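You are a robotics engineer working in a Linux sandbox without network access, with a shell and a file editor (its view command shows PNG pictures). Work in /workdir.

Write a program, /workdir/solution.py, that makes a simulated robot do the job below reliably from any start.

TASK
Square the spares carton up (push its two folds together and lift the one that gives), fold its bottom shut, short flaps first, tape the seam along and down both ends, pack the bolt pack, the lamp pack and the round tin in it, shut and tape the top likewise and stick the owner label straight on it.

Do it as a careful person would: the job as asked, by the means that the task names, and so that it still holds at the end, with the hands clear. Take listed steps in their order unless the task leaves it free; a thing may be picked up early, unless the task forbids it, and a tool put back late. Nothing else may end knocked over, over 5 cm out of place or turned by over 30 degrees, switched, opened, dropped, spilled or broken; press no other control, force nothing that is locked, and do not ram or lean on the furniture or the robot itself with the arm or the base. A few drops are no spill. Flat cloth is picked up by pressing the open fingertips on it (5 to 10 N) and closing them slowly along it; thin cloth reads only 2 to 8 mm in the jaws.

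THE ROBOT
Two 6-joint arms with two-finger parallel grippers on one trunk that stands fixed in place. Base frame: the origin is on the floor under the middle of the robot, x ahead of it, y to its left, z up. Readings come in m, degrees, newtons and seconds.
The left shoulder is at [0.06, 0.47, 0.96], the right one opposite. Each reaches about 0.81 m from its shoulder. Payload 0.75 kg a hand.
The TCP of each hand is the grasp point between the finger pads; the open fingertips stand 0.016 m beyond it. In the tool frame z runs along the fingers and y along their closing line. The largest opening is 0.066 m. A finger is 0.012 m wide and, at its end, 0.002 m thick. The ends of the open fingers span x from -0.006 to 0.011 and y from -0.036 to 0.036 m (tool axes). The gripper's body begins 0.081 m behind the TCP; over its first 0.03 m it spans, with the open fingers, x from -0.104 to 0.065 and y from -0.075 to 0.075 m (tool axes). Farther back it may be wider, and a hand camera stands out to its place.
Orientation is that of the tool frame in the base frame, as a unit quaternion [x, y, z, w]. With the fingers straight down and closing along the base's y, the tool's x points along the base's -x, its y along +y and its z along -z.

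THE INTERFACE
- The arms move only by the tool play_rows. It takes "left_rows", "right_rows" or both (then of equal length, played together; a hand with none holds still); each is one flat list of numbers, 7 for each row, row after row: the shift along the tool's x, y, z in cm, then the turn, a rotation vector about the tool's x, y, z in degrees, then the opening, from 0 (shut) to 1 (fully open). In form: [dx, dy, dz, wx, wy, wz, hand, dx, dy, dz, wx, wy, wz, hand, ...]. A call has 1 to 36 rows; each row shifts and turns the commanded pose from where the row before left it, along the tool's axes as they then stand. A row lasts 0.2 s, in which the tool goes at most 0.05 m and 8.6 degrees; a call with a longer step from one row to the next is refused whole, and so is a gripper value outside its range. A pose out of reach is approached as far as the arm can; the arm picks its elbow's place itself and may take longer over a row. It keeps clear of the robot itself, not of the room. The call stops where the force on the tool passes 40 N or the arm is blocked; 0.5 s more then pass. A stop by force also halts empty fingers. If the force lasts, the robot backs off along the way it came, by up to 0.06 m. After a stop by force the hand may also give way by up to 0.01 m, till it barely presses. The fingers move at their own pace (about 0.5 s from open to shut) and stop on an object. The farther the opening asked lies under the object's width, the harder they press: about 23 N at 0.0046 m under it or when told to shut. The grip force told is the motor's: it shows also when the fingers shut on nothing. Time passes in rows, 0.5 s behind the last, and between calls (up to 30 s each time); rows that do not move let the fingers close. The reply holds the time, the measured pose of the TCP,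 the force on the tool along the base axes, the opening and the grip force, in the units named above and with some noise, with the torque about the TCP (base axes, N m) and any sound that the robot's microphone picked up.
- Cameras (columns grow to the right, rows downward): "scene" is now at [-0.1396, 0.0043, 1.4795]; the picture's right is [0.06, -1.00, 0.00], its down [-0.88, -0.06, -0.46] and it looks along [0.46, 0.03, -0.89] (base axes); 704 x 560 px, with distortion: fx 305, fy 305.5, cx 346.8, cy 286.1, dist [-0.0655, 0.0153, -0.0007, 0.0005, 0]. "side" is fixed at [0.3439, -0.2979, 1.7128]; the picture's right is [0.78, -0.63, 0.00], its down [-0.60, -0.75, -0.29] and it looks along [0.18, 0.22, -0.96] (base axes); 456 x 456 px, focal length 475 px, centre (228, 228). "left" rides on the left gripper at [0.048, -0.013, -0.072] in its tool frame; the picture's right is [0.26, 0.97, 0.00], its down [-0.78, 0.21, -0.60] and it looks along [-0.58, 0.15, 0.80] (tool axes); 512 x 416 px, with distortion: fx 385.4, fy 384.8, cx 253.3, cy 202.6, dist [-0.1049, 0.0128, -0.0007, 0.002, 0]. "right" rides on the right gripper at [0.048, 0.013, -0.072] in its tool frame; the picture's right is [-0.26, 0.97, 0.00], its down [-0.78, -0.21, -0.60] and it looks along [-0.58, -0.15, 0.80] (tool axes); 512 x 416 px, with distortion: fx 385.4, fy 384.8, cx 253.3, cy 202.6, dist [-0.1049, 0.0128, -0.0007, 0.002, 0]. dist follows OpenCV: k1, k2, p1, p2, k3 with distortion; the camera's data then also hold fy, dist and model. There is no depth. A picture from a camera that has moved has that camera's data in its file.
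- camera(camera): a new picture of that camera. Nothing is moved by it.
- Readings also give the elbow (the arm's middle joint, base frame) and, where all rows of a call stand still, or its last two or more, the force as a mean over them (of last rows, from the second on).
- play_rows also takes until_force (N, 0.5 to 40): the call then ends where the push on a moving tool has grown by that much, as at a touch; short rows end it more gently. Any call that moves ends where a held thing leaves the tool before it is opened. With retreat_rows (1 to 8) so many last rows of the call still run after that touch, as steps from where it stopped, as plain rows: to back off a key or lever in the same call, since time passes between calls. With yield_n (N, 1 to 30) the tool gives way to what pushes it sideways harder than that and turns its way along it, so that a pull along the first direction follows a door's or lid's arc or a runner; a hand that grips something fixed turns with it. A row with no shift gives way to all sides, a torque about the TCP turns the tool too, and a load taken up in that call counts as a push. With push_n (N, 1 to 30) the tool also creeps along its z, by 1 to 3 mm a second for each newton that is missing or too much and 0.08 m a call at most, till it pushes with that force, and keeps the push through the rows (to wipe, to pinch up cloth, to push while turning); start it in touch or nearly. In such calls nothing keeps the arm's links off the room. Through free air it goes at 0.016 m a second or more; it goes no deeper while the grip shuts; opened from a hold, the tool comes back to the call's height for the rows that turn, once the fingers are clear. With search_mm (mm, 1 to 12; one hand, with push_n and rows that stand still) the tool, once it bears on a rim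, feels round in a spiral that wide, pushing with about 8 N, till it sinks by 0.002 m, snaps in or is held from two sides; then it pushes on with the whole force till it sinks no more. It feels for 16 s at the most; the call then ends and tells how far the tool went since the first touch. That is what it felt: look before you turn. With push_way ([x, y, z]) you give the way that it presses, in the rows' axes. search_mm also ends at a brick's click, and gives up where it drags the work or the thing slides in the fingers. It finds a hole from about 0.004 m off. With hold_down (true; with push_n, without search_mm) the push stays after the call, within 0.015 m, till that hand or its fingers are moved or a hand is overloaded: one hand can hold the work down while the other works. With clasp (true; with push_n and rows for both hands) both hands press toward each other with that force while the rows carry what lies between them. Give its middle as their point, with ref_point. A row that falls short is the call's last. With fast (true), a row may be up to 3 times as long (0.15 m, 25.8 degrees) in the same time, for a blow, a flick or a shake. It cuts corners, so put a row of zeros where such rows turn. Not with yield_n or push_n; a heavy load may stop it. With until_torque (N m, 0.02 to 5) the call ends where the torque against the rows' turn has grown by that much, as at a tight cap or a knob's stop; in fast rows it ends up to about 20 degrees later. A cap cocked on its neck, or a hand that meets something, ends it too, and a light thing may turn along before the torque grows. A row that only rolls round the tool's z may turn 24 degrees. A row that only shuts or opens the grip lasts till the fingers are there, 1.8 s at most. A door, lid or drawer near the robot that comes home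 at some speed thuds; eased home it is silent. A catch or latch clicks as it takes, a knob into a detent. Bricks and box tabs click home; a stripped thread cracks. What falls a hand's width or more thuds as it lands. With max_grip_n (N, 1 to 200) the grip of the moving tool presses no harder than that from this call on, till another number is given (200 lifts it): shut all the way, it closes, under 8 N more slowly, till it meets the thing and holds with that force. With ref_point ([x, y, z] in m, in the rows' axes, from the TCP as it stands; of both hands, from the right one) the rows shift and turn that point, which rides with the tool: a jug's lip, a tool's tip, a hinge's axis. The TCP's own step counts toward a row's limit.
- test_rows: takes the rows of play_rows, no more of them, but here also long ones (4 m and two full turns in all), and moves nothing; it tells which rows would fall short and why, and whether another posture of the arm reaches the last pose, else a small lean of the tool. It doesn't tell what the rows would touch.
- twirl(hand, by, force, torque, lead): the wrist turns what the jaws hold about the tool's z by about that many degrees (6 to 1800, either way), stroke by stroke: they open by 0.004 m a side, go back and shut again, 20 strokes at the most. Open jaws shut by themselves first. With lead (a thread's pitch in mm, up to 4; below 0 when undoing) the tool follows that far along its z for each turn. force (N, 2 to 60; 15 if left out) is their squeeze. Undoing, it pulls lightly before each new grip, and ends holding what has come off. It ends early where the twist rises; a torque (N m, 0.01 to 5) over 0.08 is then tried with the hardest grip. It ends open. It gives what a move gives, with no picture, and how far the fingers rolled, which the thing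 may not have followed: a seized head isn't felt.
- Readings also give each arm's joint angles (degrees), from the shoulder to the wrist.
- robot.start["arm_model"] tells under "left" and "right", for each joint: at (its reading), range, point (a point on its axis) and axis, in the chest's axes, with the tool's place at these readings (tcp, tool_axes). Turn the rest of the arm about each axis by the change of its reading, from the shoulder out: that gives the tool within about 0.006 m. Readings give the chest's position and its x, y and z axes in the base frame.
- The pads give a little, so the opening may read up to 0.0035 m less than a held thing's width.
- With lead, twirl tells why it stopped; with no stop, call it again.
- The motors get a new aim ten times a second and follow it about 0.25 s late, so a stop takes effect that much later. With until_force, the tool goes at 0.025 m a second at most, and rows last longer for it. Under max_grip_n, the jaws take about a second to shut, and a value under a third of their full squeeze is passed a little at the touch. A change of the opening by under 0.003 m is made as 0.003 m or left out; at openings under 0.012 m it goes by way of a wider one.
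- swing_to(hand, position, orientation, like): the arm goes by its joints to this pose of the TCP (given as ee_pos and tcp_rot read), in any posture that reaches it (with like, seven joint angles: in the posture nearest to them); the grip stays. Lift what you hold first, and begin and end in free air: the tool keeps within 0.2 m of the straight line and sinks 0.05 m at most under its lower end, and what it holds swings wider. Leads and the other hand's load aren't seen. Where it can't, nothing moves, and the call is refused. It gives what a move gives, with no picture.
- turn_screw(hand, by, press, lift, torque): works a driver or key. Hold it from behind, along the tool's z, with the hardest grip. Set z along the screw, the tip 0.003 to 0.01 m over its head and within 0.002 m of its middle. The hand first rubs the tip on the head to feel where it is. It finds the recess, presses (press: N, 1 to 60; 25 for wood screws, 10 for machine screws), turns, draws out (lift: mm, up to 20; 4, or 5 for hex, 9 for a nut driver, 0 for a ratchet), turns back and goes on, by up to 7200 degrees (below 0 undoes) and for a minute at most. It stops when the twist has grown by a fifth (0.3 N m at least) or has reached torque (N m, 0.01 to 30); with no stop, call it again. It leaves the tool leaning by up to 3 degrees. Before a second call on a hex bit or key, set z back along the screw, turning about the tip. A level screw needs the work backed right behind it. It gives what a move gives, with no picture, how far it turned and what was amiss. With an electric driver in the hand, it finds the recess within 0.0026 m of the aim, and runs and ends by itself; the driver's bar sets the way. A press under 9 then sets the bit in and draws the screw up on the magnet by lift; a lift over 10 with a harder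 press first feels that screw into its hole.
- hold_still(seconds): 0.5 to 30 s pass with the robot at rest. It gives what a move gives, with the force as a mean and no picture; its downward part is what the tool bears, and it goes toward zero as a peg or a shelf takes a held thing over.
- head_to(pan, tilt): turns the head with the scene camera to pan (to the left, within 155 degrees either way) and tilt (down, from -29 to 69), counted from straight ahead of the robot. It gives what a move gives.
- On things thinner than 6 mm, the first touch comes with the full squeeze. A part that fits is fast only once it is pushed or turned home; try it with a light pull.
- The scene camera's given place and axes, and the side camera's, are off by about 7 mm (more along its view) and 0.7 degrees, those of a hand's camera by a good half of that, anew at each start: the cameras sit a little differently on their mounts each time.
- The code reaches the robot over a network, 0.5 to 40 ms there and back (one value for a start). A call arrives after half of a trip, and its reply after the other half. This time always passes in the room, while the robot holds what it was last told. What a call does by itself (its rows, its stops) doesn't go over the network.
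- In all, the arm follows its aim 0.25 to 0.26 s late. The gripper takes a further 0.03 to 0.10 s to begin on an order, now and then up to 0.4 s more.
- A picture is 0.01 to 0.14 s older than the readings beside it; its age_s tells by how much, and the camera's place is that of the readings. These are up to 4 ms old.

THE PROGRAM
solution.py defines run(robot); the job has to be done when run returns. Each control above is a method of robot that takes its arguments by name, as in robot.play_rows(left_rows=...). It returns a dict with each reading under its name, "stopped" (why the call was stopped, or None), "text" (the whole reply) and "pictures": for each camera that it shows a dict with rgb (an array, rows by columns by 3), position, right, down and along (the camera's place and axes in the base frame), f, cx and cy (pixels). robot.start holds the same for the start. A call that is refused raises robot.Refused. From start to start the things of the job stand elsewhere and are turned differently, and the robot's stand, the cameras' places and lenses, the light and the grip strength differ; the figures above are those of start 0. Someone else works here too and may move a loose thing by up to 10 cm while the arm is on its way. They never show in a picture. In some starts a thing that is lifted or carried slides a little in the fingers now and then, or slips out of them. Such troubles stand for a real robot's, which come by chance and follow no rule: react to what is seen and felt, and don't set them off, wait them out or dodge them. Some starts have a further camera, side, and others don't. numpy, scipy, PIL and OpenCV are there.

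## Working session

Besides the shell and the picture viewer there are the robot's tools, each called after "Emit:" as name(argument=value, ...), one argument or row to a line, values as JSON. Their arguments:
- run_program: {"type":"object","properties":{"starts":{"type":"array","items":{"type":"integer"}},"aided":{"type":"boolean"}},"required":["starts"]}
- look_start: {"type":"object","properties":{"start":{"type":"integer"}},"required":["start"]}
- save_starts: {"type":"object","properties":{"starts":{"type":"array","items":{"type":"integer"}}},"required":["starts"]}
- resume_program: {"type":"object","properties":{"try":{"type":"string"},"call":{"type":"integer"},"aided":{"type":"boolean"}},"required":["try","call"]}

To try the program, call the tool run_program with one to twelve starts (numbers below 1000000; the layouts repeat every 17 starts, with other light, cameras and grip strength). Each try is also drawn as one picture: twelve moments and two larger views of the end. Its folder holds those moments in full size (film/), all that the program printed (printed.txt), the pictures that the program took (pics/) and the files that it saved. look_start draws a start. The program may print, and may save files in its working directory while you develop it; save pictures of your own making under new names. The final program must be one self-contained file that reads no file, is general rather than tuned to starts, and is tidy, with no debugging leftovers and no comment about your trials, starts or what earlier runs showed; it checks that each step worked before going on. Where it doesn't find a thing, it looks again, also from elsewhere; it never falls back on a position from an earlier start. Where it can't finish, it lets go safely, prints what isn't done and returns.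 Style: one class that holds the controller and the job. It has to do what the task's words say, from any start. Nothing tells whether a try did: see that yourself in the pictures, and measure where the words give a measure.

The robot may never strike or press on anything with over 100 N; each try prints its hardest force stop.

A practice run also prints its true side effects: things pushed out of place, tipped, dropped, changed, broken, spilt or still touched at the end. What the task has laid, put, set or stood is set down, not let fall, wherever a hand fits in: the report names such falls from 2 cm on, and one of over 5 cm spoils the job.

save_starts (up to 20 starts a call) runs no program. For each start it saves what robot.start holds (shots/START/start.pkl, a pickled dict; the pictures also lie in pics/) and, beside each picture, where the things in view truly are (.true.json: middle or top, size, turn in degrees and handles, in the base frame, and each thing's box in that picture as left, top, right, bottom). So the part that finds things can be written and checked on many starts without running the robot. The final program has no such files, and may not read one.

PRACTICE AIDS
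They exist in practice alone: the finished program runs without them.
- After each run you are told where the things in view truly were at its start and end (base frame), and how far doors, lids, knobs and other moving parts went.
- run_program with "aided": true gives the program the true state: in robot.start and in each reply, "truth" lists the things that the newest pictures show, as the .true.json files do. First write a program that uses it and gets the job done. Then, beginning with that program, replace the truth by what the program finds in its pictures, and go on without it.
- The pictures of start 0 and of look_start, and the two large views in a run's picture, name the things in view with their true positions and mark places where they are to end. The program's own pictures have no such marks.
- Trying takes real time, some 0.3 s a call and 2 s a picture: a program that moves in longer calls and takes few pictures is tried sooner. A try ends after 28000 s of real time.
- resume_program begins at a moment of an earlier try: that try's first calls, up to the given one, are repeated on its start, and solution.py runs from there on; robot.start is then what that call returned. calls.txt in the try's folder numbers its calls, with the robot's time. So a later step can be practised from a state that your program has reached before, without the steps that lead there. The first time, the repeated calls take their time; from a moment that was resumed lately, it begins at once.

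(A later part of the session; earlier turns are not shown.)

View /workdir/v/a.png

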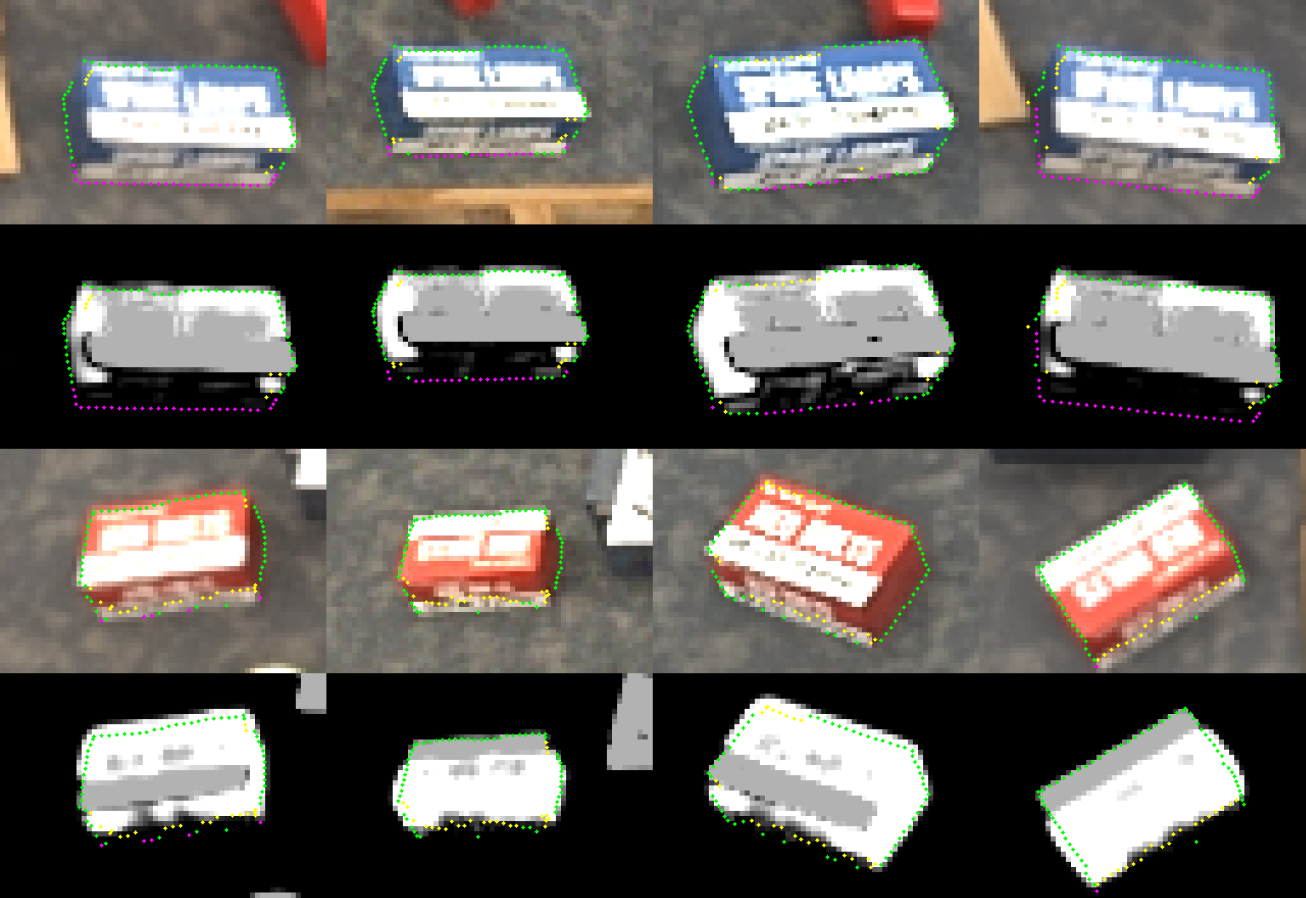

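```bash
cd /workdir; wc -l src/*.py; cat src/a_geom.py src/b_camera.py src/c_world.py
```

```text
  152 src/a_geom.py
  138 src/b_camera.py
  106 src/c_world.py
  183 src/c_xfind.py
  200 src/d_motion.py
  124 src/e_see.py
  142 src/f_plan.py
  105 src/g_find.py
  160 src/h_square.py
  173 src/i_fold.py
  140 src/j_tape.py
   96 src/k_pack.py
   59 src/l_label.py
   19 src/m_job.py
 1797 total
"""Erects, tapes, packs, closes and labels the spares carton with two arms."""
import itertools
import re
from types import SimpleNamespace

import cv2
import numpy as np
from scipy.optimize import least_squares
from scipy.spatial.transform import Rotation

O, I = np.zeros(3), np.eye(3)
X, Y, Z = I
HANDS = ('left', 'right')
TABLE = 0.72

# The arms: geometry, joint limits, servo stiffness (N m / rad) and lag (degrees).
SIDE = {'left': -1.0, 'right': 1.0}
SHOULDER = {'left': np.array([0.06, 0.47, 0.96]), 'right': np.array([0.06, -0.47, 0.96])}
UPPER, FORE, HAND, CRANK = 0.3058, 0.3, 0.1997, 11.23
LIMITS = np.array([[-172, 172], [-101, 69], [14, 175], [-172, 172], [-102, 123], [-172, 172]], float)
STIFFNESS = np.array([65.0, 150.0, 150.0, 80.0, 100.0, 15.0])
FRICTION = np.array([0.24, 0.10, 0.19, 0.15, 0.12, 0.33])
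LOAD_FRICTION = np.array([0.0, 0.095, 0.085, 0.0, 0.0, 0.0])
DROOP = np.array([0.0, 0.16, 0.14, 0.7, 0.4, 0.0])
TIP, JAW = 0.016, 0.066
PARKED = np.array([0.0, -25.0, 115.0, 0.0, 88.0, 0.0])
STRETCHED = np.array([0.0, 0.0, 103.0, 70.0, 15.0, -70.0])
SURVEY = np.array([[58, -17, 136, -75, 41, -60], [45, -20, 120, -40, 55, -79], [54, 44, 60, -59, 108, -73],
                   [23, 39, 50, 26, 109, -18], [6, 30, 75, 62, 96, 26], [29, 25, 58, 7, 98, 108],
                   [35, 15, 80, 0, 100, 60], [-12, 12, 95, 50, 80, 30], [8, 15, 80, -10, 100, 0]], float)


# ------------------------------------------------------------------ geometry

def unit(v):
    v = np.asarray(v, float)
    return v / np.linalg.norm(v)


def frame(z, y=None, x=None):
    """Axes (as columns) with the given z, and y or x as near as possible to the given one."""
    z = unit(z)
    if y is None:
        y = np.cross(z, x)
    x = unit(np.cross(y, z))
    return np.column_stack([x, np.cross(z, x), z])


def cos(deg):
    return np.cos(np.radians(deg))


def sin(deg):
    return np.sin(np.radians(deg))


def rx(deg):
    c, s = cos(deg), sin(deg)
    return np.array([[1.0, 0, 0], [0, c, -s], [0, s, c]])


def ry(deg):
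    c, s = cos(deg), sin(deg)
    return np.array([[c, 0, s], [0, 1.0, 0], [-s, 0, c]])


def rz(deg):
    c, s = cos(deg), sin(deg)
    return np.array([[c, -s, 0], [s, c, 0], [0, 0, 1.0]])


def turned(vector):
    """The rotation matrix of a rotation vector in degrees."""
    return cv2.Rodrigues(np.radians(np.asarray(vector, float)))[0]


def turn_of(R):
    """The rotation vector, in degrees, of a rotation matrix."""
    return Rotation.from_matrix(R).as_rotvec(degrees=True)


def heading(v):
    return float(np.degrees(np.arctan2(v[1], v[0])))


def wrap(deg, period=360.0):
    return (deg + period / 2) % period - period / 2


def chain(hand, q):
    """The TCP, the tool's axes, and a point and an axis of each joint."""
    s = SIDE[hand]
    R1 = rz(s * q[0])
    elbow = SHOULDER[hand] + UPPER * (R1 @ ry(q[1] + CRANK))[:, 2]
    R3 = R1 @ ry(q[1] + q[2])
    wrist = elbow + FORE * R3[:, 2]
    R5 = R3 @ rz(s * q[3]) @ ry(q[4])
    R = R5 @ rz(s * q[5])
    points = np.array([SHOULDER[hand], SHOULDER[hand], elbow, wrist, wrist, wrist])
    axes = np.array([s * Z, R1[:, 1], R1[:, 1], s * R3[:, 2], R5[:, 1], s * R[:, 2]])
    return wrist + HAND * R[:, 2], R, points, axes


def fk(hand, q):
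    return chain(hand, q)[:2]


def ik(hand, p, R, near=None):
    """Joint angles for a tool pose, or None: the wrist bent down, or as near as can be to `near`."""
    s = SIDE[hand]
    w = np.asarray(p) - HAND * R[:, 2] - SHOULDER[hand]
    c = (w @ w - UPPER ** 2 - FORE ** 2) / (2 * UPPER * FORE)
    if abs(c) > 1:
        return None
    e = np.arccos(c)
    lean = np.arctan2(np.hypot(w[0], w[1]), w[2]) - np.arctan2(FORE * np.sin(e), UPPER + FORE * np.cos(e))
    q1, q2, q3 = heading(w), np.degrees(lean) - CRANK, np.degrees(e) + CRANK
    M = (rz(q1) @ ry(q2 + q3)).T @ R
    q = np.array([s * q1, q2, q3, s * heading(M[:, 2]), np.degrees(np.arccos(np.clip(M[2, 2], -1, 1))),
                  s * heading([-M[2, 0], M[2, 1]])])
    return q if near is None else min(q, flipped(q), key=lambda a: np.abs(a - near).sum())


def flipped(q):
    """The other posture of the wrist that gives the same tool pose."""
    return np.array([*q[:3], wrap(q[3] + 180), -q[4], wrap(q[5] + 180)])


def margin(q):
    """How far, in degrees, a posture is from the nearest joint limit."""
    return -99.0 if q is None else float(min((q - LIMITS[:, 0]).min(), (LIMITS[:, 1] - q).min()))


def way(p, R, grip=None, push=(0, 0, 0)):
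    """A waypoint: tool pose, opening in m (None keeps it) and the force to push with."""
    return SimpleNamespace(p=np.asarray(p, float), R=R, grip=grip, push=np.asarray(push, float))


def tip_way(p, R, grip=None, push=(0, 0, 0)):
    """A waypoint given by the place of the fingertips."""
    return way(np.asarray(p, float) - TIP * R[:, 2], R, grip, push)


def moved(w, by, grip=None):
    return way(w.p + by, w.R, w.grip if grip is None else grip)



def alike(a, b):
    """Whether two poses are the same but for the errors of seeing."""
    return np.linalg.norm(a.p - b.p) < 0.012 and np.linalg.norm(turn_of(a.R @ b.R.T)) < 7

# ------------------------------------------------------------------- cameras

def mounted(hand, error=np.zeros(6)):
    """Place and axes of a hand's camera in the tool frame."""
    s = SIDE[hand]
    axes = frame([-0.5772, -0.1531 * s, 0.8021], y=[-0.7752, -0.2062 * s, -0.5972])
    return np.array([0.0485, 0.0128 * s, -0.0725]) + error[:3], turned(error[3:]) @ axes


def looking(hand, eye, target, up):
    """The tool pose whose camera looks from the eye at the target, the picture's bottom toward `up`."""
    c, C = mounted(hand)
    R = frame(np.subtract(target, eye), y=up) @ C.T
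    return way(eye - R @ c, R)


def view_of(picture):
    u, _, vt = np.linalg.svd(np.column_stack([picture['right'], picture['down'], picture['along']]))
    K = np.array([[picture['f'], 0, picture['cx']], [0, picture.get('fy', picture['f']), picture['cy']], [0, 0, 1.0]])
    return SimpleNamespace(rgb=np.ascontiguousarray(picture['rgb']), p=np.array(picture['position'], float), R=u @ vt,
                           K=K, dist=np.array(picture.get('dist', np.zeros(5)), float),
                           free=np.ones(picture['rgb'].shape[:2], np.uint8))


def project(view, points):
    c = (np.asarray(points, float) - view.p) @ view.R
    depth = np.maximum(c[..., 2], 1e-3)
    x, y = c[..., 0] / depth, c[..., 1] / depth
    k1, k2, p1, p2, k3 = view.dist
    r2 = np.minimum(x * x + y * y, 2.5)
    k = 1 + r2 * (k1 + r2 * (k2 + r2 * k3))
    xs, ys = np.clip(x, -2, 2), np.clip(y, -2, 2)
    u = x * k + 2 * p1 * xs * ys + p2 * (r2 + 2 * xs * xs)
    v = y * k + p1 * (r2 + 2 * ys * ys) + 2 * p2 * xs * ys
    return np.stack([u * view.K[0, 0] + view.K[0, 2], v * view.K[1, 1] + view.K[1, 2]], -1)


def sample(image, pixels):
    """Bilinear samples of an image, zero outside it."""
    flat = np.clip(np.asarray(pixels, np.float32), -9, 9999).reshape(-1, 2)
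    padded = np.resize(flat, (-(-len(flat) // 512), 512, 2))
    values = cv2.remap(image, padded[..., 0], padded[..., 1], cv2.INTER_LINEAR)
    return values.reshape(-1, *image.shape[2:])[:len(flat)].reshape(*np.shape(pixels)[:-1], *image.shape[2:])


def level_grid(x0, x1, y0, y1, z, step):
    return np.stack(np.broadcast_arrays(np.arange(x1, x0, -step)[:, None], np.arange(y1, y0, -step)[None], z), -1)


def finger_points(opening):
    """The corners of both fingers in the tool frame."""
    one = np.array([[x, y, z] for z, xs, ys in ((TIP, (-0.002, 0.009), (0, 0.002)),
                                               (-0.036, (-0.023, 0.026), (0.003, 0.025)),
                                               (-0.055, (-0.028, 0.030), (0.004, 0.027)),
                                               (-0.078, (-0.021, 0.021), (0.006, 0.027)))
                    for x in xs for y in ys]) + [0, opening / 2, 0]
    return one, one * [1, -1, 1]


def block(xs, ys, zs):
    return np.array([[x, y, z] for x in xs for y in ys for z in zs], float)


HAND_BLOCKS = (block((-0.024, 0.024), (-0.075, 0.075), (-0.102, -0.078)),
               block((0.024, 0.066), (-0.022, 0.022), (-0.097, -0.074)),
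               block((-0.106, -0.035), (-0.025, 0.025), (-0.150, -0.098)),
               block((-0.035, 0.028), (-0.035, 0.035), (-0.215, -0.100)))


def peak(a, b, c):
    """Where the parabola through three neighbouring values tops, from the middle one."""
    return 0.5 * (a - c) / np.minimum(a - 2 * b + c, -1e-9)


def outline_mask(view, points, grow=0):
    """The picture of the convex body with these corners."""
    mask = np.zeros(view.free.shape, np.uint8)
    points = np.asarray(points)
    t = np.linspace(0, 1, 9)[:, None, None, None]
    dense = (points[:, None] * t + points[None] * (1 - t)).reshape(-1, 3)
    dense = dense[(dense - view.p) @ view.R[:, 2] > 0.004]
    if len(dense) > 2:
        hull = cv2.convexHull(np.clip(project(view, dense), -5000, 5000).round().astype(np.int32))
        cv2.fillConvexPoly(mask, hull, 1)
        if grow:
            cv2.polylines(mask, [hull], True, 1, 2 * grow)
    return mask


def grain(view, grid, fine, coarse):
    """The table's mottling as seen from above, and where the bare table shows."""
    pixels = project(view, grid)
    rgb = sample(view.rgb, pixels).astype(np.float32)
    soft = cv2.GaussianBlur(rgb, (0, 0), 2 * fine)
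    top = soft.max(2)
    seen = (sample(view.free * 255, pixels) > 250) & (top - soft.min(2) < 0.3 * top + 4)
    seen &= (grid - view.p) @ -Z > 0.4 * np.linalg.norm(grid - view.p, axis=-1)
    if seen.any():
        seen &= top < 1.9 * np.median(top[seen])
    level = np.log(rgb.mean(2) + 8)

    def blur(sigma):
        weight = seen.astype(np.float32)
        return cv2.GaussianBlur(level * weight, (0, 0), sigma) / (cv2.GaussianBlur(weight, (0, 0), sigma) + 1e-3)

    return (blur(fine) - blur(coarse)) * seen, seen.astype(np.uint8)


def table_matches(views):
    """Spots of the table seen in two views: the views' numbers and the rays in each camera's axes."""
    step = 0.0015
    grid = level_grid(0.18, 0.98, -0.7, 0.7, TABLE, step)
    sift, found = cv2.SIFT_create(1200, contrastThreshold=0.02), []
    for view in views:
        texture, seen = grain(view, grid, 0.7, 14)
        keys, codes = sift.detectAndCompute(np.clip(128 + 450 * texture, 0, 255).astype(np.uint8),
                                            cv2.erode(seen, np.ones((9, 9))))
        at = np.array([key.pt for key in keys]).reshape(-1, 2)
        spots = grid[0, 0] - step * np.column_stack([at[:, 1], at[:, 0], np.zeros(len(at))])
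        found.append((spots[:, :2].astype(np.float32), (spots - view.p) @ view.R, codes))
    matcher, matches = cv2.BFMatcher(), []
    for i, (spots_i, rays_i, codes_i) in enumerate(found):
        for j, (spots_j, rays_j, codes_j) in enumerate(found[:i]):
            if min(len(spots_i), len(spots_j)) < 20:
                continue
            near = ((np.abs(spots_i[:, None, 0] - spots_j[None, :, 0]) < 0.11)
                    & (np.abs(spots_i[:, None, 1] - spots_j[None, :, 1]) < 0.11)).astype(np.uint8)
            pairs = np.array([(m[0].queryIdx, m[0].trainIdx) for m in matcher.knnMatch(codes_i, codes_j, 2, mask=near)
                              if len(m) == 2 and m[0].distance < 0.75 * m[1].distance])
            if len(pairs) < 14:
                continue
            H, inliers = cv2.findHomography(spots_i[pairs[:, 0]], spots_j[pairs[:, 1]], cv2.RANSAC, 0.0012)
            if H is not None and inliers.sum() >= 14:
                pairs = pairs[inliers.ravel() > 0]
                matches += [(i, j, rays_i[a], rays_j[b]) for a, b in pairs[::-(-len(pairs) // 40)]]
    return [np.array(column) for column in zip(*matches)]



# ------------------------------------------------------ the things of the job

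# The carton: inner length and width, height of the long and short walls, flap length and board thickness.
LONG, SHORT, HIGH, LOW, FLAP, BOARD = 0.24, 0.17, 0.101, 0.093, 0.086, 0.0035
# The heading of the seam, toward the robot and its left, at which both arms reach all flaps and the tape's whole run.
SEAM = 155.0


def body(p, R, size):
    return SimpleNamespace(p=np.array(p, float), R=R, size=np.array(size, float))


def carton(p, R, skew=90.0, flaps=((0, 0, 0, 0), (0, 0, 0, 0))):
    """The carton's state: middle, axes (length, width, tube), corner angle, and its upper and lower flaps' folds."""
    return SimpleNamespace(p=np.array(p, float), R=R, skew=float(skew), flaps=np.array(flaps, float))


def lying(fold, yaw, skew):
    """The carton on its front wall, by the middle of its left fold on the table."""
    R = rz(yaw) @ np.column_stack([Y, Z, X])
    return carton(fold + R @ [-(LONG + SHORT * cos(skew)) / 2, BOARD + SHORT * sin(skew) / 2, 0], R, skew)


def wall(box, k):
    """Wall k (0 and 2 are the short ones): its middle, outward and lengthwise directions, length and height."""
    across = np.array([-cos(box.skew), sin(box.skew), 0])
    sign = 1 if k < 2 else -1
    if k % 2:
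        middle, out, length, height = across * SHORT / 2, Y, LONG, HIGH
    else:
        middle, out, length, height = X * LONG / 2, np.cross(across, Z), SHORT, LOW
    middle = box.p + sign * box.R @ (middle + out * BOARD / 2)
    return SimpleNamespace(p=middle, hinge=middle + box.R[:, 2] * height / 2, out=sign * box.R @ out,
                           along=sign * box.R @ np.cross(Z, out), length=length, height=height)


def flap(box, k, fold):
    """Wall k with the directions of its upper flap at this fold: from the crease to the edge, and off its outside."""
    w, tube = wall(box, k), box.R[:, 2]
    w.reach, w.face = tube * cos(fold) - w.out * sin(fold), w.out * cos(fold) + tube * sin(fold)
    return w


def panels(box):
    """The four walls, the four upper flaps and the four lower flaps as thin bodies."""
    walls, tube = [wall(box, k) for k in range(4)], box.R[:, 2]
    parts = [body(w.p, frame(w.out, y=tube), (w.length, w.height, BOARD)) for w in walls]
    for up, folds in zip((tube, -tube), box.flaps):
        for w, fold in zip(walls, folds):
            reach = up * cos(fold) - w.out * sin(fold)
            parts.append(body(w.p + up * w.height / 2 + reach * FLAP / 2,
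                              frame(w.out * cos(fold) + up * sin(fold), y=reach), (w.length - 0.006, FLAP, BOARD)))
    return parts


def skin(corners, step=0.014):
    """Points all over a six-sided body whose corners are ordered as block() orders them."""
    c = np.reshape(corners, (2, 2, 2, 3))
    shares = [np.linspace(0, 1, 2 + int(np.linalg.norm(np.diff(c, axis=k), axis=-1).max() / step)) for k in range(3)]
    points = np.einsum('ia,jb,kc,abcd->ijkd', *(np.column_stack([1 - t, t]) for t in shares), c)
    outer = np.ones(points.shape[:3], bool)
    outer[1:-1, 1:-1, 1:-1] = False
    return points[outer]


def corners_of(thing):
    return thing.p + block(*np.outer(thing.size, (-0.5, 0.5))) @ thing.R.T


FINGER_SKIN = np.vstack([skin(finger_points(0)[0][k:k + 8], 0.008) for k in (0, 4, 8)])
PALM_SKIN = np.vstack([skin(corners) for corners in HAND_BLOCKS])
FURNITURE = (body((0.7, 0, TABLE - 0.1), np.eye(3), (1.1, 2, 0.2)), body((-0.1, 0, 0.73), np.eye(3), (0.56, 1.3, 0.2)))


def finger_skin(opening):
    finger = FINGER_SKIN + [0, opening / 2, 0]
    return np.vstack([finger, finger * [1, -1, 1]])


def hand_skin(opening):
    return np.vstack([finger_skin(opening), PALM_SKIN])


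def gap(points, bodies):
    """The least distance of the points from the bodies; below zero inside one."""
    least, middle = 0.1, points.mean(0)
    radius = np.linalg.norm(points - middle, axis=1).max()
    for thing in bodies:
        if np.linalg.norm(np.maximum(np.abs((middle - thing.p) @ thing.R) - thing.size / 2, 0)) < radius + least:
            d = np.abs((points - thing.p) @ thing.R) - thing.size / 2
            least = min(least, (np.linalg.norm(np.maximum(d, 0), axis=1) + np.minimum(d.max(1), 0)).min())
    return least



# The tape gun, in its own axes as it lies on its side: x from the handle to the roller, z up.
GUN_GRIP, GUN_BALANCE, GUN_MASS = np.array([-0.053, -0.017, -0.004]), np.array([0.025, -0.003, 0.0]), 0.36
ROLLER, ROLLER_RADIUS, ROLL = np.array([0.142, -0.051, 0.0]), 0.012, np.array([0.038, 0.011, 0.0])
GUN_SKIN = np.vstack([skin(block((-0.153, -0.022), (-0.027, -0.007), (-0.015, 0.015))),
                      skin(block((0.09, 0.154), (-0.063, -0.02), (-0.028, 0.026))),
                      [ROLL + rz(a) @ [0.052, 0, z] for a in range(0, 360, 15) for z in (-0.028, 0, 0.028)]])

# What is packed, from the right end on: size, and where along the carton it is lowered and where it is set down.
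GOODS = {'round tin': ((0.055, 0.055, 0.031), -0.075, -0.089), 'lamp pack': ((0.1, 0.046, 0.04), -0.024, -0.037),
         'bolt pack': ((0.085, 0.05, 0.035), 0.029, 0.019)}
```

```bash
cd /workdir; cat src/c_xfind.py src/d_motion.py
```

```text
# ------------------------------------------------ finding things in pictures

def drum(radius, low, high):
    return np.array([[radius * cos(a), radius * sin(a), z] for a in range(0, 360, 20) for z in (low, high)])


def slab(x, y, z):
    return block(*np.outer((x, y, z), (-0.5, 0.5)))


def kind(height, colours, parts, turns, solids):
    """How a thing looks: the height of its middle, its weighted colours, its shape as convex parts,
    the headings to try it at, and the bodies to keep clear of."""
    return SimpleNamespace(height=height, colours=colours, parts=parts, turns=turns, solids=solids)


def pack_kind(name, colour):
    size = GOODS[name][0]
    return kind(size[2] / 2, {colour: 1.0, 'white': 0.7}, [slab(*size)], range(-90, 90, 12), [body(O, I, size)])


HANDLE = np.vstack([block((-0.153, -0.024), (-0.028, -0.006), (-0.012, 0.012)),
                    block((-0.153, -0.024), (-0.024, -0.01), (-0.017, 0.017))])
KINDS = {
    'leaflet': kind(0.1335, {'white': 1.0}, [slab(0.002, 0.42, 0.297) @ ry(26).T], range(-40, 41, 10),
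                    [body(O, ry(26), (0.01, 0.42, 0.297))]),
    'gun': kind(0.029, {'orange': 1.0, 'red': 1.0}, [ROLL + drum(0.0535, -0.028, 0.025), HANDLE], range(-90, 91, 10),
                [body((0.07, 0, 0), I, (0.17, 0.125, 0.058)), body((-0.085, -0.017, -0.006), I, (0.136, 0.024, 0.046))]),
    'label': kind(0.075, {'white': 1.0}, [slab(0.114, 0.076, 0.0004)], range(-60, 61, 10),
                  [body(O, I, (0.114, 0.076, 0.002))]),
    'bolt pack': pack_kind('bolt pack', 'red'),
    'lamp pack': pack_kind('lamp pack', 'blue'),
    'round tin': kind(0.0155, {'green': 1.0, 'white': 0.8}, [drum(0.0277, -0.0155, 0.0155)], [0],
                      [body(O, rz(turn), (0.055, 0.028, 0.031)) for turn in (0, 60, 120)]),
}
FEEDER = body((0.026, 0, -0.0375), I, (0.12, 0.12, 0.075))
BENCH = block((0.19, 0.98), (-0.62, 0.62), (TABLE,))


def ramp(value, low, high):
    return np.clip((value - low) / (high - low), 0, 1)


def coloured(view, weights):
    """For each pixel, from 0 to 1, how well it has one of the colours."""
    rgb = cv2.GaussianBlur(view.rgb.astype(np.float32), (0, 0), 0.7) + 6
    a, b = np.log(rgb[..., 0] / rgb[..., 1]), np.log(rgb[..., 1] / rgb[..., 2])
    grey = np.abs(a - 0.02) + np.abs(b - 0.03) < 0.15
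    if grey.any():
        a, b = a - np.median(a[grey]), b - np.median(b[grey])
    maps = {'brown': ramp(b, 0.12, 0.24) * ramp(a, 0.04, 0.12) * ramp(1.6 * b - a, 0, 0.1),
            'orange': ramp(b, 0.5, 0.7) * ramp(a, 0.25, 0.35),
            'red': ramp(a - 1.3 * b, 0.06, 0.25) * ramp(a, 0.08, 0.25),
            'blue': ramp(-a - b, 0.2, 0.45) * ramp(-b, 0.05, 0.15),
            'green': ramp(-a, 0.06, 0.2) * ramp(b, -0.02, 0.08),
            'white': ramp(rgb.min(2), 105, 150) * ramp(np.abs(a) + np.abs(b), 0.45, 0.25)}
    return np.minimum(sum(weight * maps[name] for name, weight in weights.items()), 1).astype(np.float32)


def showing(view, colour, points):
    """The share of the unhidden ones of some points at which a view shows a colour."""
    pixels = project(view, points)
    seen = sample(view.free * 255, pixels) > 200
    return float(sample(coloured(view, {colour: 1.0}), pixels)[seen].mean()) if seen.any() else 0.0


def silhouette(view, parts, grow=0):
    return np.max([np.zeros_like(view.free)] + [outline_mask(view, part, grow) for part in parts], axis=0)


def search(view, likely, free, model, guesses):
    """Slides each guess (x, y, ...) of a model over the table, and returns the one that covers the colour best."""
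    image, best = np.pad((likely - 0.5) * free, 150), (-np.inf, guesses[0])
    for x in guesses:
        parts = model(x)
        mask, middle = silhouette(view, parts), np.vstack(parts).mean(0)
        rim = cv2.dilate(mask, np.ones((7, 7)))
        left, top, width, height = cv2.boundingRect(rim)
        if mask.any():
            template = (1.5 * mask - 0.5 * rim)[top:top + height, left:left + width].astype(np.float32)
            spots = level_grid(0.18, 0.95, -0.62, 0.62, middle[2], 0.003).reshape(-1, 3)
            score = sample(cv2.matchTemplate(image, template, cv2.TM_CCORR),
                           project(view, spots) - project(view, middle) + [left + 150, top + 150])
            if score.max() > best[0]:
                best = (score.max(), np.array([*(x[:2] + (spots[score.argmax()] - middle)[:2]), *x[2:]]))
    return best[1]


def outline(view, free, parts):
    """Points along the visible outline of convex parts, as weights of their corners, with outward normals."""
    corners, weights, normals, first = np.vstack(parts), [], [], 0
    for part in parts:
        local = (part - view.p) @ view.R
        if local[:, 2].min() > 0.01:
            flat = (local[:, :2] / local[:, 2:]).astype(np.float32)
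            hull = cv2.convexHull(flat, returnPoints=False).ravel()
            for i, j in zip(hull, np.roll(hull, -1)):
                count = int(np.linalg.norm(part[j] - part[i]) / 0.004)
                for t in (np.arange(count) + 0.5) / max(count, 1):
                    weights.append(np.bincount([first + i, first + j], [1 - t, t], len(corners)))
                    normals.append(unit((flat[j] - flat[i])[::-1] * [1, -1]))
        first += len(part)
    weights, normals = np.reshape(weights, (-1, len(corners))), np.reshape(normals, (-1, 2))
    if len(weights):
        pixels = project(view, weights @ corners)
        keep = (sample(free * (1 - silhouette(view, parts)) * 255, pixels + 2.5 * normals) > 200)
        keep &= sample(free * 255, pixels - 2 * normals) > 200
        weights, normals = weights[keep], normals[keep]
    return weights, normals


def edge_offsets(view, likely, pixels, normals, reach):
    """How far along each normal, in pixels, the colour ends at an edge; NaN where it does not."""
    steps = np.arange(-int(2 * reach) - 8, int(2 * reach) + 9) / 2
    line = pixels[:, None] + steps[:, None] * normals[:, None]
    beside = (normals[:, ::-1] * [1, -1])[:, None]
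    rgb = sum(sample(view.rgb, line + k * beside).astype(float) for k in (-1, 0, 1)) / 3
    slope = np.linalg.norm(np.roll(rgb, -1, 1) - np.roll(rgb, 1, 1), axis=2)
    colour = sample(likely, line)
    inside, outside = (np.mean([np.roll(colour, side * k, 1) for k in span], 0)
                       for side, span in ((1, range(1, 7)), (-1, range(3, 9))))
    score = (np.sqrt(slope) * (inside - outside) * (1 - 0.3 * (steps / reach) ** 2))[:, 8:-8]
    rows, k = np.arange(len(pixels)), score.argmax(1) + 8
    for _ in range(3):
        k = k + np.argmax([slope[rows, k + d] for d in (-1, 0, 1)], 0) - 1
    offsets = steps[k] + np.clip(peak(*(slope[rows, k + d] for d in (-1, 0, 1))), -1, 1) / 2
    return np.where(score.max(1) > 0.8, offsets, np.nan)


def fit_outline(sights, model, guess, spread):
    """Fits a model to its outline in (view, colour, unhidden) sights. Returns it and the share of outline met."""
    x, spread = np.array(guess, float), np.array(spread, float)
    for reach in (0.016, 0.01, 0.006, 0.004):
        parts = model(x)
        corners = np.vstack(parts)
        nudged = [np.vstack(model(x + 0.02 * step)) for step in np.diag(spread)]
        slopes, misses = [np.zeros((0, len(x)))], [np.zeros(0)]
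        for view, likely, free in sights:
            weights, normals = outline(view, free, parts)
            if len(weights):
                pixels = project(view, weights @ corners)
                metres = np.maximum((weights @ corners - view.p) @ view.R[:, 2], 0.05) / view.K[0, 0]
                offsets = edge_offsets(view, likely, pixels, normals, max(2.0, reach / np.median(metres)))
                misses.append(offsets * metres)
                slopes.append(np.column_stack([((project(view, weights @ c) - pixels) * normals).sum(1) * metres / 0.02
                                               for c in nudged]))
        misses = np.concatenate(misses)
        met, step = ~np.isnan(misses), np.zeros(len(x))
        J, miss = np.vstack(slopes)[met], misses[met]
        if len(miss) < 12:
            return x, 0.0
        for scale in reach * np.array([1, 0.5, 0.3, 0.25, 0.25]):
            trust = 1 / (1 + ((miss - J @ step) / scale) ** 2) / 0.003 ** 2
            step = np.linalg.solve(J.T * trust @ J + np.eye(len(x)), J.T * trust @ miss + (guess - x) / spread)
        x = x + step * spread
    return x, (np.abs(miss - J @ step) < 0.003).sum() / len(misses)


def match(sights, model, guess, variants, spread):
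    """Fits a model where it is expected and, if that is not convincing, where a search of the first sight finds it."""
    near, view = fit_outline(sights, model, guess, spread), sights[0][0]
    if near[1] > 0.85:
        return near
    x = view.p + view.R[:, 2] * (TABLE - view.p[2]) / min(view.R[2, 2], -0.3)
    for _ in range(2):
        x = search(*sights[0], model, [np.array([*x[:2], *variant]) for variant in variants])
    far = fit_outline(sights, model, x, spread)
    return far if far[1] > near[1] + 0.05 else near


def placing(parts, height):
    """The model of a level thing: its parts for a given x, y and heading."""
    return lambda x: [[x[0], x[1], height] + part @ rz(x[2]).T for part in parts]


def rested(box, x):
    """The carton on the table at a given x and y, with a further turn, a corner angle and further folds of the flaps."""
    box = carton([x[0], x[1], 0], rz(x[2]) @ box.R, x[3], box.flaps)
    box.p[2] = TABLE - min(corners_of(part)[:, 2].min() for part in panels(box))
    box.flaps[0, :len(x) - 4] += x[4:]
    return box
class Packer:
    """The controller of both arms, and the job."""

    def __init__(self, robot):
        self.robot = robot
        self.reply = robot.start
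        self.head = None
        self.box = None
        self.depth = None
        self.gun_grip = None
        self.things = {}
        self.sounds = ''
        self.arm = {}
        for hand in HANDS:
            arm = self.arm[hand] = SimpleNamespace(
                offset=np.zeros(6), shift=np.zeros(3), mount=np.zeros(6), slip=np.zeros(6), push=np.zeros(3),
                load=(0.0, np.zeros(3)), held=np.zeros((0, 3)), nose=np.zeros(3), grip=self.width(hand),
                command=self.reading(hand))
            arm.q = self.joints(hand)

    # -------------------------------------------------------------- the arms

    def reading(self, hand):
        return (np.array(self.reply[hand + '_ee_pos']),
                Rotation.from_quat(self.reply[hand + '_tcp_rot']).as_matrix())

    def width(self, hand):
        return float(self.reply[hand + '_gripper_width'])

    def force(self, hand):
        return np.array(self.reply[hand + '_force'])

    def read_joints(self, hand):
        """The joint readings, sharpened by the finer reading of the TCP."""
        q = np.delete(np.array(self.reply[hand + '_joint angles'], float), 2)
        p, _, points, axes = chain(hand, q)
        J = np.radians(np.cross(axes, p - points).T)
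        return q + J.T @ np.linalg.solve(J @ J.T + 4e-6 * np.eye(3), self.reading(hand)[0] - p)

    def joints(self, hand):
        return self.read_joints(hand) + self.arm[hand].offset

    def placed(self, hand, q):
        p, R = fk(hand, q)
        return p + self.arm[hand].shift, R

    def pose(self, hand):
        """Where the tool truly is."""
        return self.placed(hand, self.joints(hand))

    def aim(self, hand):
        """Where the tool was last sent."""
        return self.placed(hand, self.arm[hand].q)

    def miss(self, hand):
        return self.pose(hand)[0] - self.aim(hand)[0]

    def solve(self, hand, p, R, near=None):
        return ik(hand, p - self.arm[hand].shift, R, near)

    def lead(self, hand, q, slip, push):
        """How far the command must lead the joints against friction, weight and a wanted push."""
        p, R, points, axes = chain(hand, q)
        mass, centre = self.arm[hand].load

        def torque(at, force):
            return (np.cross(at - points, force) * axes).sum(1)

        own = (torque((points[1] + points[2]) / 2, -7.85 * Z) * [1, 1, 0, 0, 0, 0]
               + torque((points[2] + points[3]) / 2, -7.36 * Z) * [1, 1, 1, 0, 0, 0]
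               + torque(points[3] + R @ [-0.015, 0, 0.09], -7.36 * Z))
        carried = torque(p + R @ centre, -9.81 * mass * Z)
        return (slip * (FRICTION + LOAD_FRICTION * np.abs(own + carried)) - DROOP * own
                + np.degrees((torque(p + R @ self.arm[hand].nose, push) - carried) / STIFFNESS))

    def rows_for(self, paths):
        """The rows for lists of (joints, opening, push) of equal length, and the step that each row belongs to."""
        rows, steps = {hand: [] for hand in paths}, []
        for k, states in enumerate(zip(*paths.values())):
            moves = {}
            for hand, (q, grip, push) in zip(paths, states):
                arm = self.arm[hand]
                arm.slip, arm.q, arm.push = np.clip(arm.slip + (q - arm.q) / 0.15, -1, 1), q, push
                (p0, R0), arm.command = arm.command, fk(hand, q - arm.offset + self.lead(hand, q, arm.slip, push))
                moves[hand] = (R0, arm.command[0] - p0, turn_of(R0.T @ arm.command[1]), np.clip(grip / JAW, 0, 1))
            parts = 1 + int(max(max(np.linalg.norm(d) / 0.049, np.linalg.norm(w) / 8.5) for _, d, w, _ in moves.values()))
            steps += [k] * parts
            for hand, (R0, d, w, opening) in moves.items():
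                rows[hand] += [[*((R0 @ turned(w * i / parts)).T @ d * 100 / parts), *(w / parts), opening]
                               for i in range(parts)]
        return rows, steps

    def play(self, paths, **options):
        """Plays lists of (joints, opening, push), one list a hand. Returns why it stopped, or None.

        A flap that gives way in the jaws counts with the robot as a lost thing; empty hands go on after that stop."""
        count, self.sounds = max(len(path) for path in paths.values()), ''
        paths = {hand: path + path[-1:] * (count - len(path)) for hand, path in paths.items()}
        for _ in range(6):
            rows, steps = self.rows_for(paths)
            for part in np.array_split(np.arange(len(steps)), -(-len(steps) // 36)):
                self.reply = self.robot.play_rows(
                    **{hand + '_rows': [float(v) for i in part for v in rows[hand][i]] for hand in paths}, **options)
                self.sounds += ' '.join(re.findall('heard: (.*)', self.reply['text']))
                if self.reply['stopped']:
                    break
            stopped, row = self.reply['stopped'], re.search(r'stopped in row (\d+)', self.reply['text'])
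            last = part[min(int(row[1]), len(part)) - 1 if row else -1]
            for hand in paths:
                self.arm[hand].grip = rows[hand][last][6] * JAW
            if stopped:
                self.take_over(paths)
            if 'left the tool' not in str(stopped) or any(len(self.arm[hand].held) for hand in paths):
                break
            paths = {hand: path[steps[last]:] for hand, path in paths.items()}
        return stopped

    def take_over(self, moving):
        """Starts afresh from the measured poses, as the robot does after a stop; a resting hand presses again."""
        for hand, arm in self.arm.items():
            arm.command = self.reading(hand)
            if hand in moving:
                arm.q, arm.slip, arm.push = self.joints(hand), np.zeros(6), np.zeros(3)
        for hand, arm in self.arm.items():
            if hand not in moving:
                rows, _ = self.rows_for({hand: [(arm.q, arm.grip, arm.push)]})
                self.reply = self.robot.play_rows(**{hand + '_rows': np.ravel(rows[hand]).tolist()})

    def plan(self, goals, speed, spin, start=None):
        """Joint paths along straight lines through the waypoints, the hands in step; None if out of reach."""
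        state, paths = {}, {hand: [] for hand in goals}
        for hand in goals:
            arm = self.arm[hand]
            q = arm.q if start is None else start[hand]
            state[hand] = (q, way(*self.placed(hand, q), arm.grip, arm.push))
        for k in range(max(len(ways) for ways in goals.values())):
            legs = {}
            for hand, ways in goals.items():
                a, b = state[hand][1], ways[min(k, len(ways) - 1)]
                legs[hand] = (a, b, turn_of(a.R.T @ b.R))
            count = max(1, int(np.ceil(5 * max(max(np.linalg.norm(b.p - a.p) / speed, np.linalg.norm(w) / spin)
                                               for a, b, w in legs.values()) - 1e-6)))
            for hand, (a, b, w) in legs.items():
                q, grip = state[hand][0], a.grip if b.grip is None else b.grip
                for t in np.arange(1, count + 1) / count:
                    before, q = q, self.solve(hand, a.p + t * (b.p - a.p), a.R @ turned(t * w), q)
                    if margin(q) < 0 or np.abs(q - before).max() > 50:
                        return None
                    paths[hand].append((q, grip, a.push + t * (b.push - a.push)))
                state[hand] = (q, way(b.p, b.R, grip, b.push))
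        return paths

    def move(self, speed=0.15, spin=35.0, options=None, **goals):
        """Moves one hand or both through waypoints. Returns why it stopped, or None."""
        goals = {hand: ways if isinstance(ways, list) else [ways] for hand, ways in goals.items()}
        paths = self.plan(goals, speed, spin)
        if paths is None:
            raise RuntimeError('a pose is out of reach of the ' + ' or '.join(goals) + ' arm')
        return self.play(paths, **(options or {}))

    def swing(self, **goals):
        """Moves by the joints to postures, given as (joints, opening)."""
        return self.play({hand: self.sweep(hand, self.arm[hand].q, q, self.arm[hand].grip if grip is None else grip)
                          for hand, (q, grip) in goals.items()})

    def trim(self, *hands, gain=0.7):
        """In free air: learns from the miss how the robot's command differs from the one kept here."""
        for hand in hands:
            arm = self.arm[hand]
            (p, R), (p0, R0) = fk(hand, self.read_joints(hand)), fk(hand, arm.q - arm.offset)
            arm.command = (arm.command[0] + gain * (p - p0), turned(gain * turn_of(R @ R0.T)) @ arm.command[1])

    def settle(self, *hands, within=0.0012, tries=3):
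        """In free air: corrects the hands until they are where they were sent."""
        for _ in range(tries):
            paths = {}
            for hand in hands:
                arm = self.arm[hand]
                if np.linalg.norm(self.miss(hand)) > within:
                    self.trim(hand)
                    paths[hand] = [(arm.q, arm.grip, arm.push)]
                    arm.q = self.joints(hand)
            if not paths:
                return
            self.play(paths)

    def jaws(self, force=None, **openings):
        """Opens or shuts the jaws where they are."""
        options = {} if force is None else {'max_grip_n': force}
        return self.play({hand: [(self.arm[hand].q, grip, self.arm[hand].push)] * 2
                          for hand, grip in openings.items()}, **options)

    def shifted(self, hand, by, grip=None):
        p, R = self.aim(hand)
        return way(p + by, R, grip)

    def unload(self, hand):
        arm = self.arm[hand]
        arm.load, arm.held, arm.nose = (0.0, np.zeros(3)), np.zeros((0, 3)), np.zeros(3)
```

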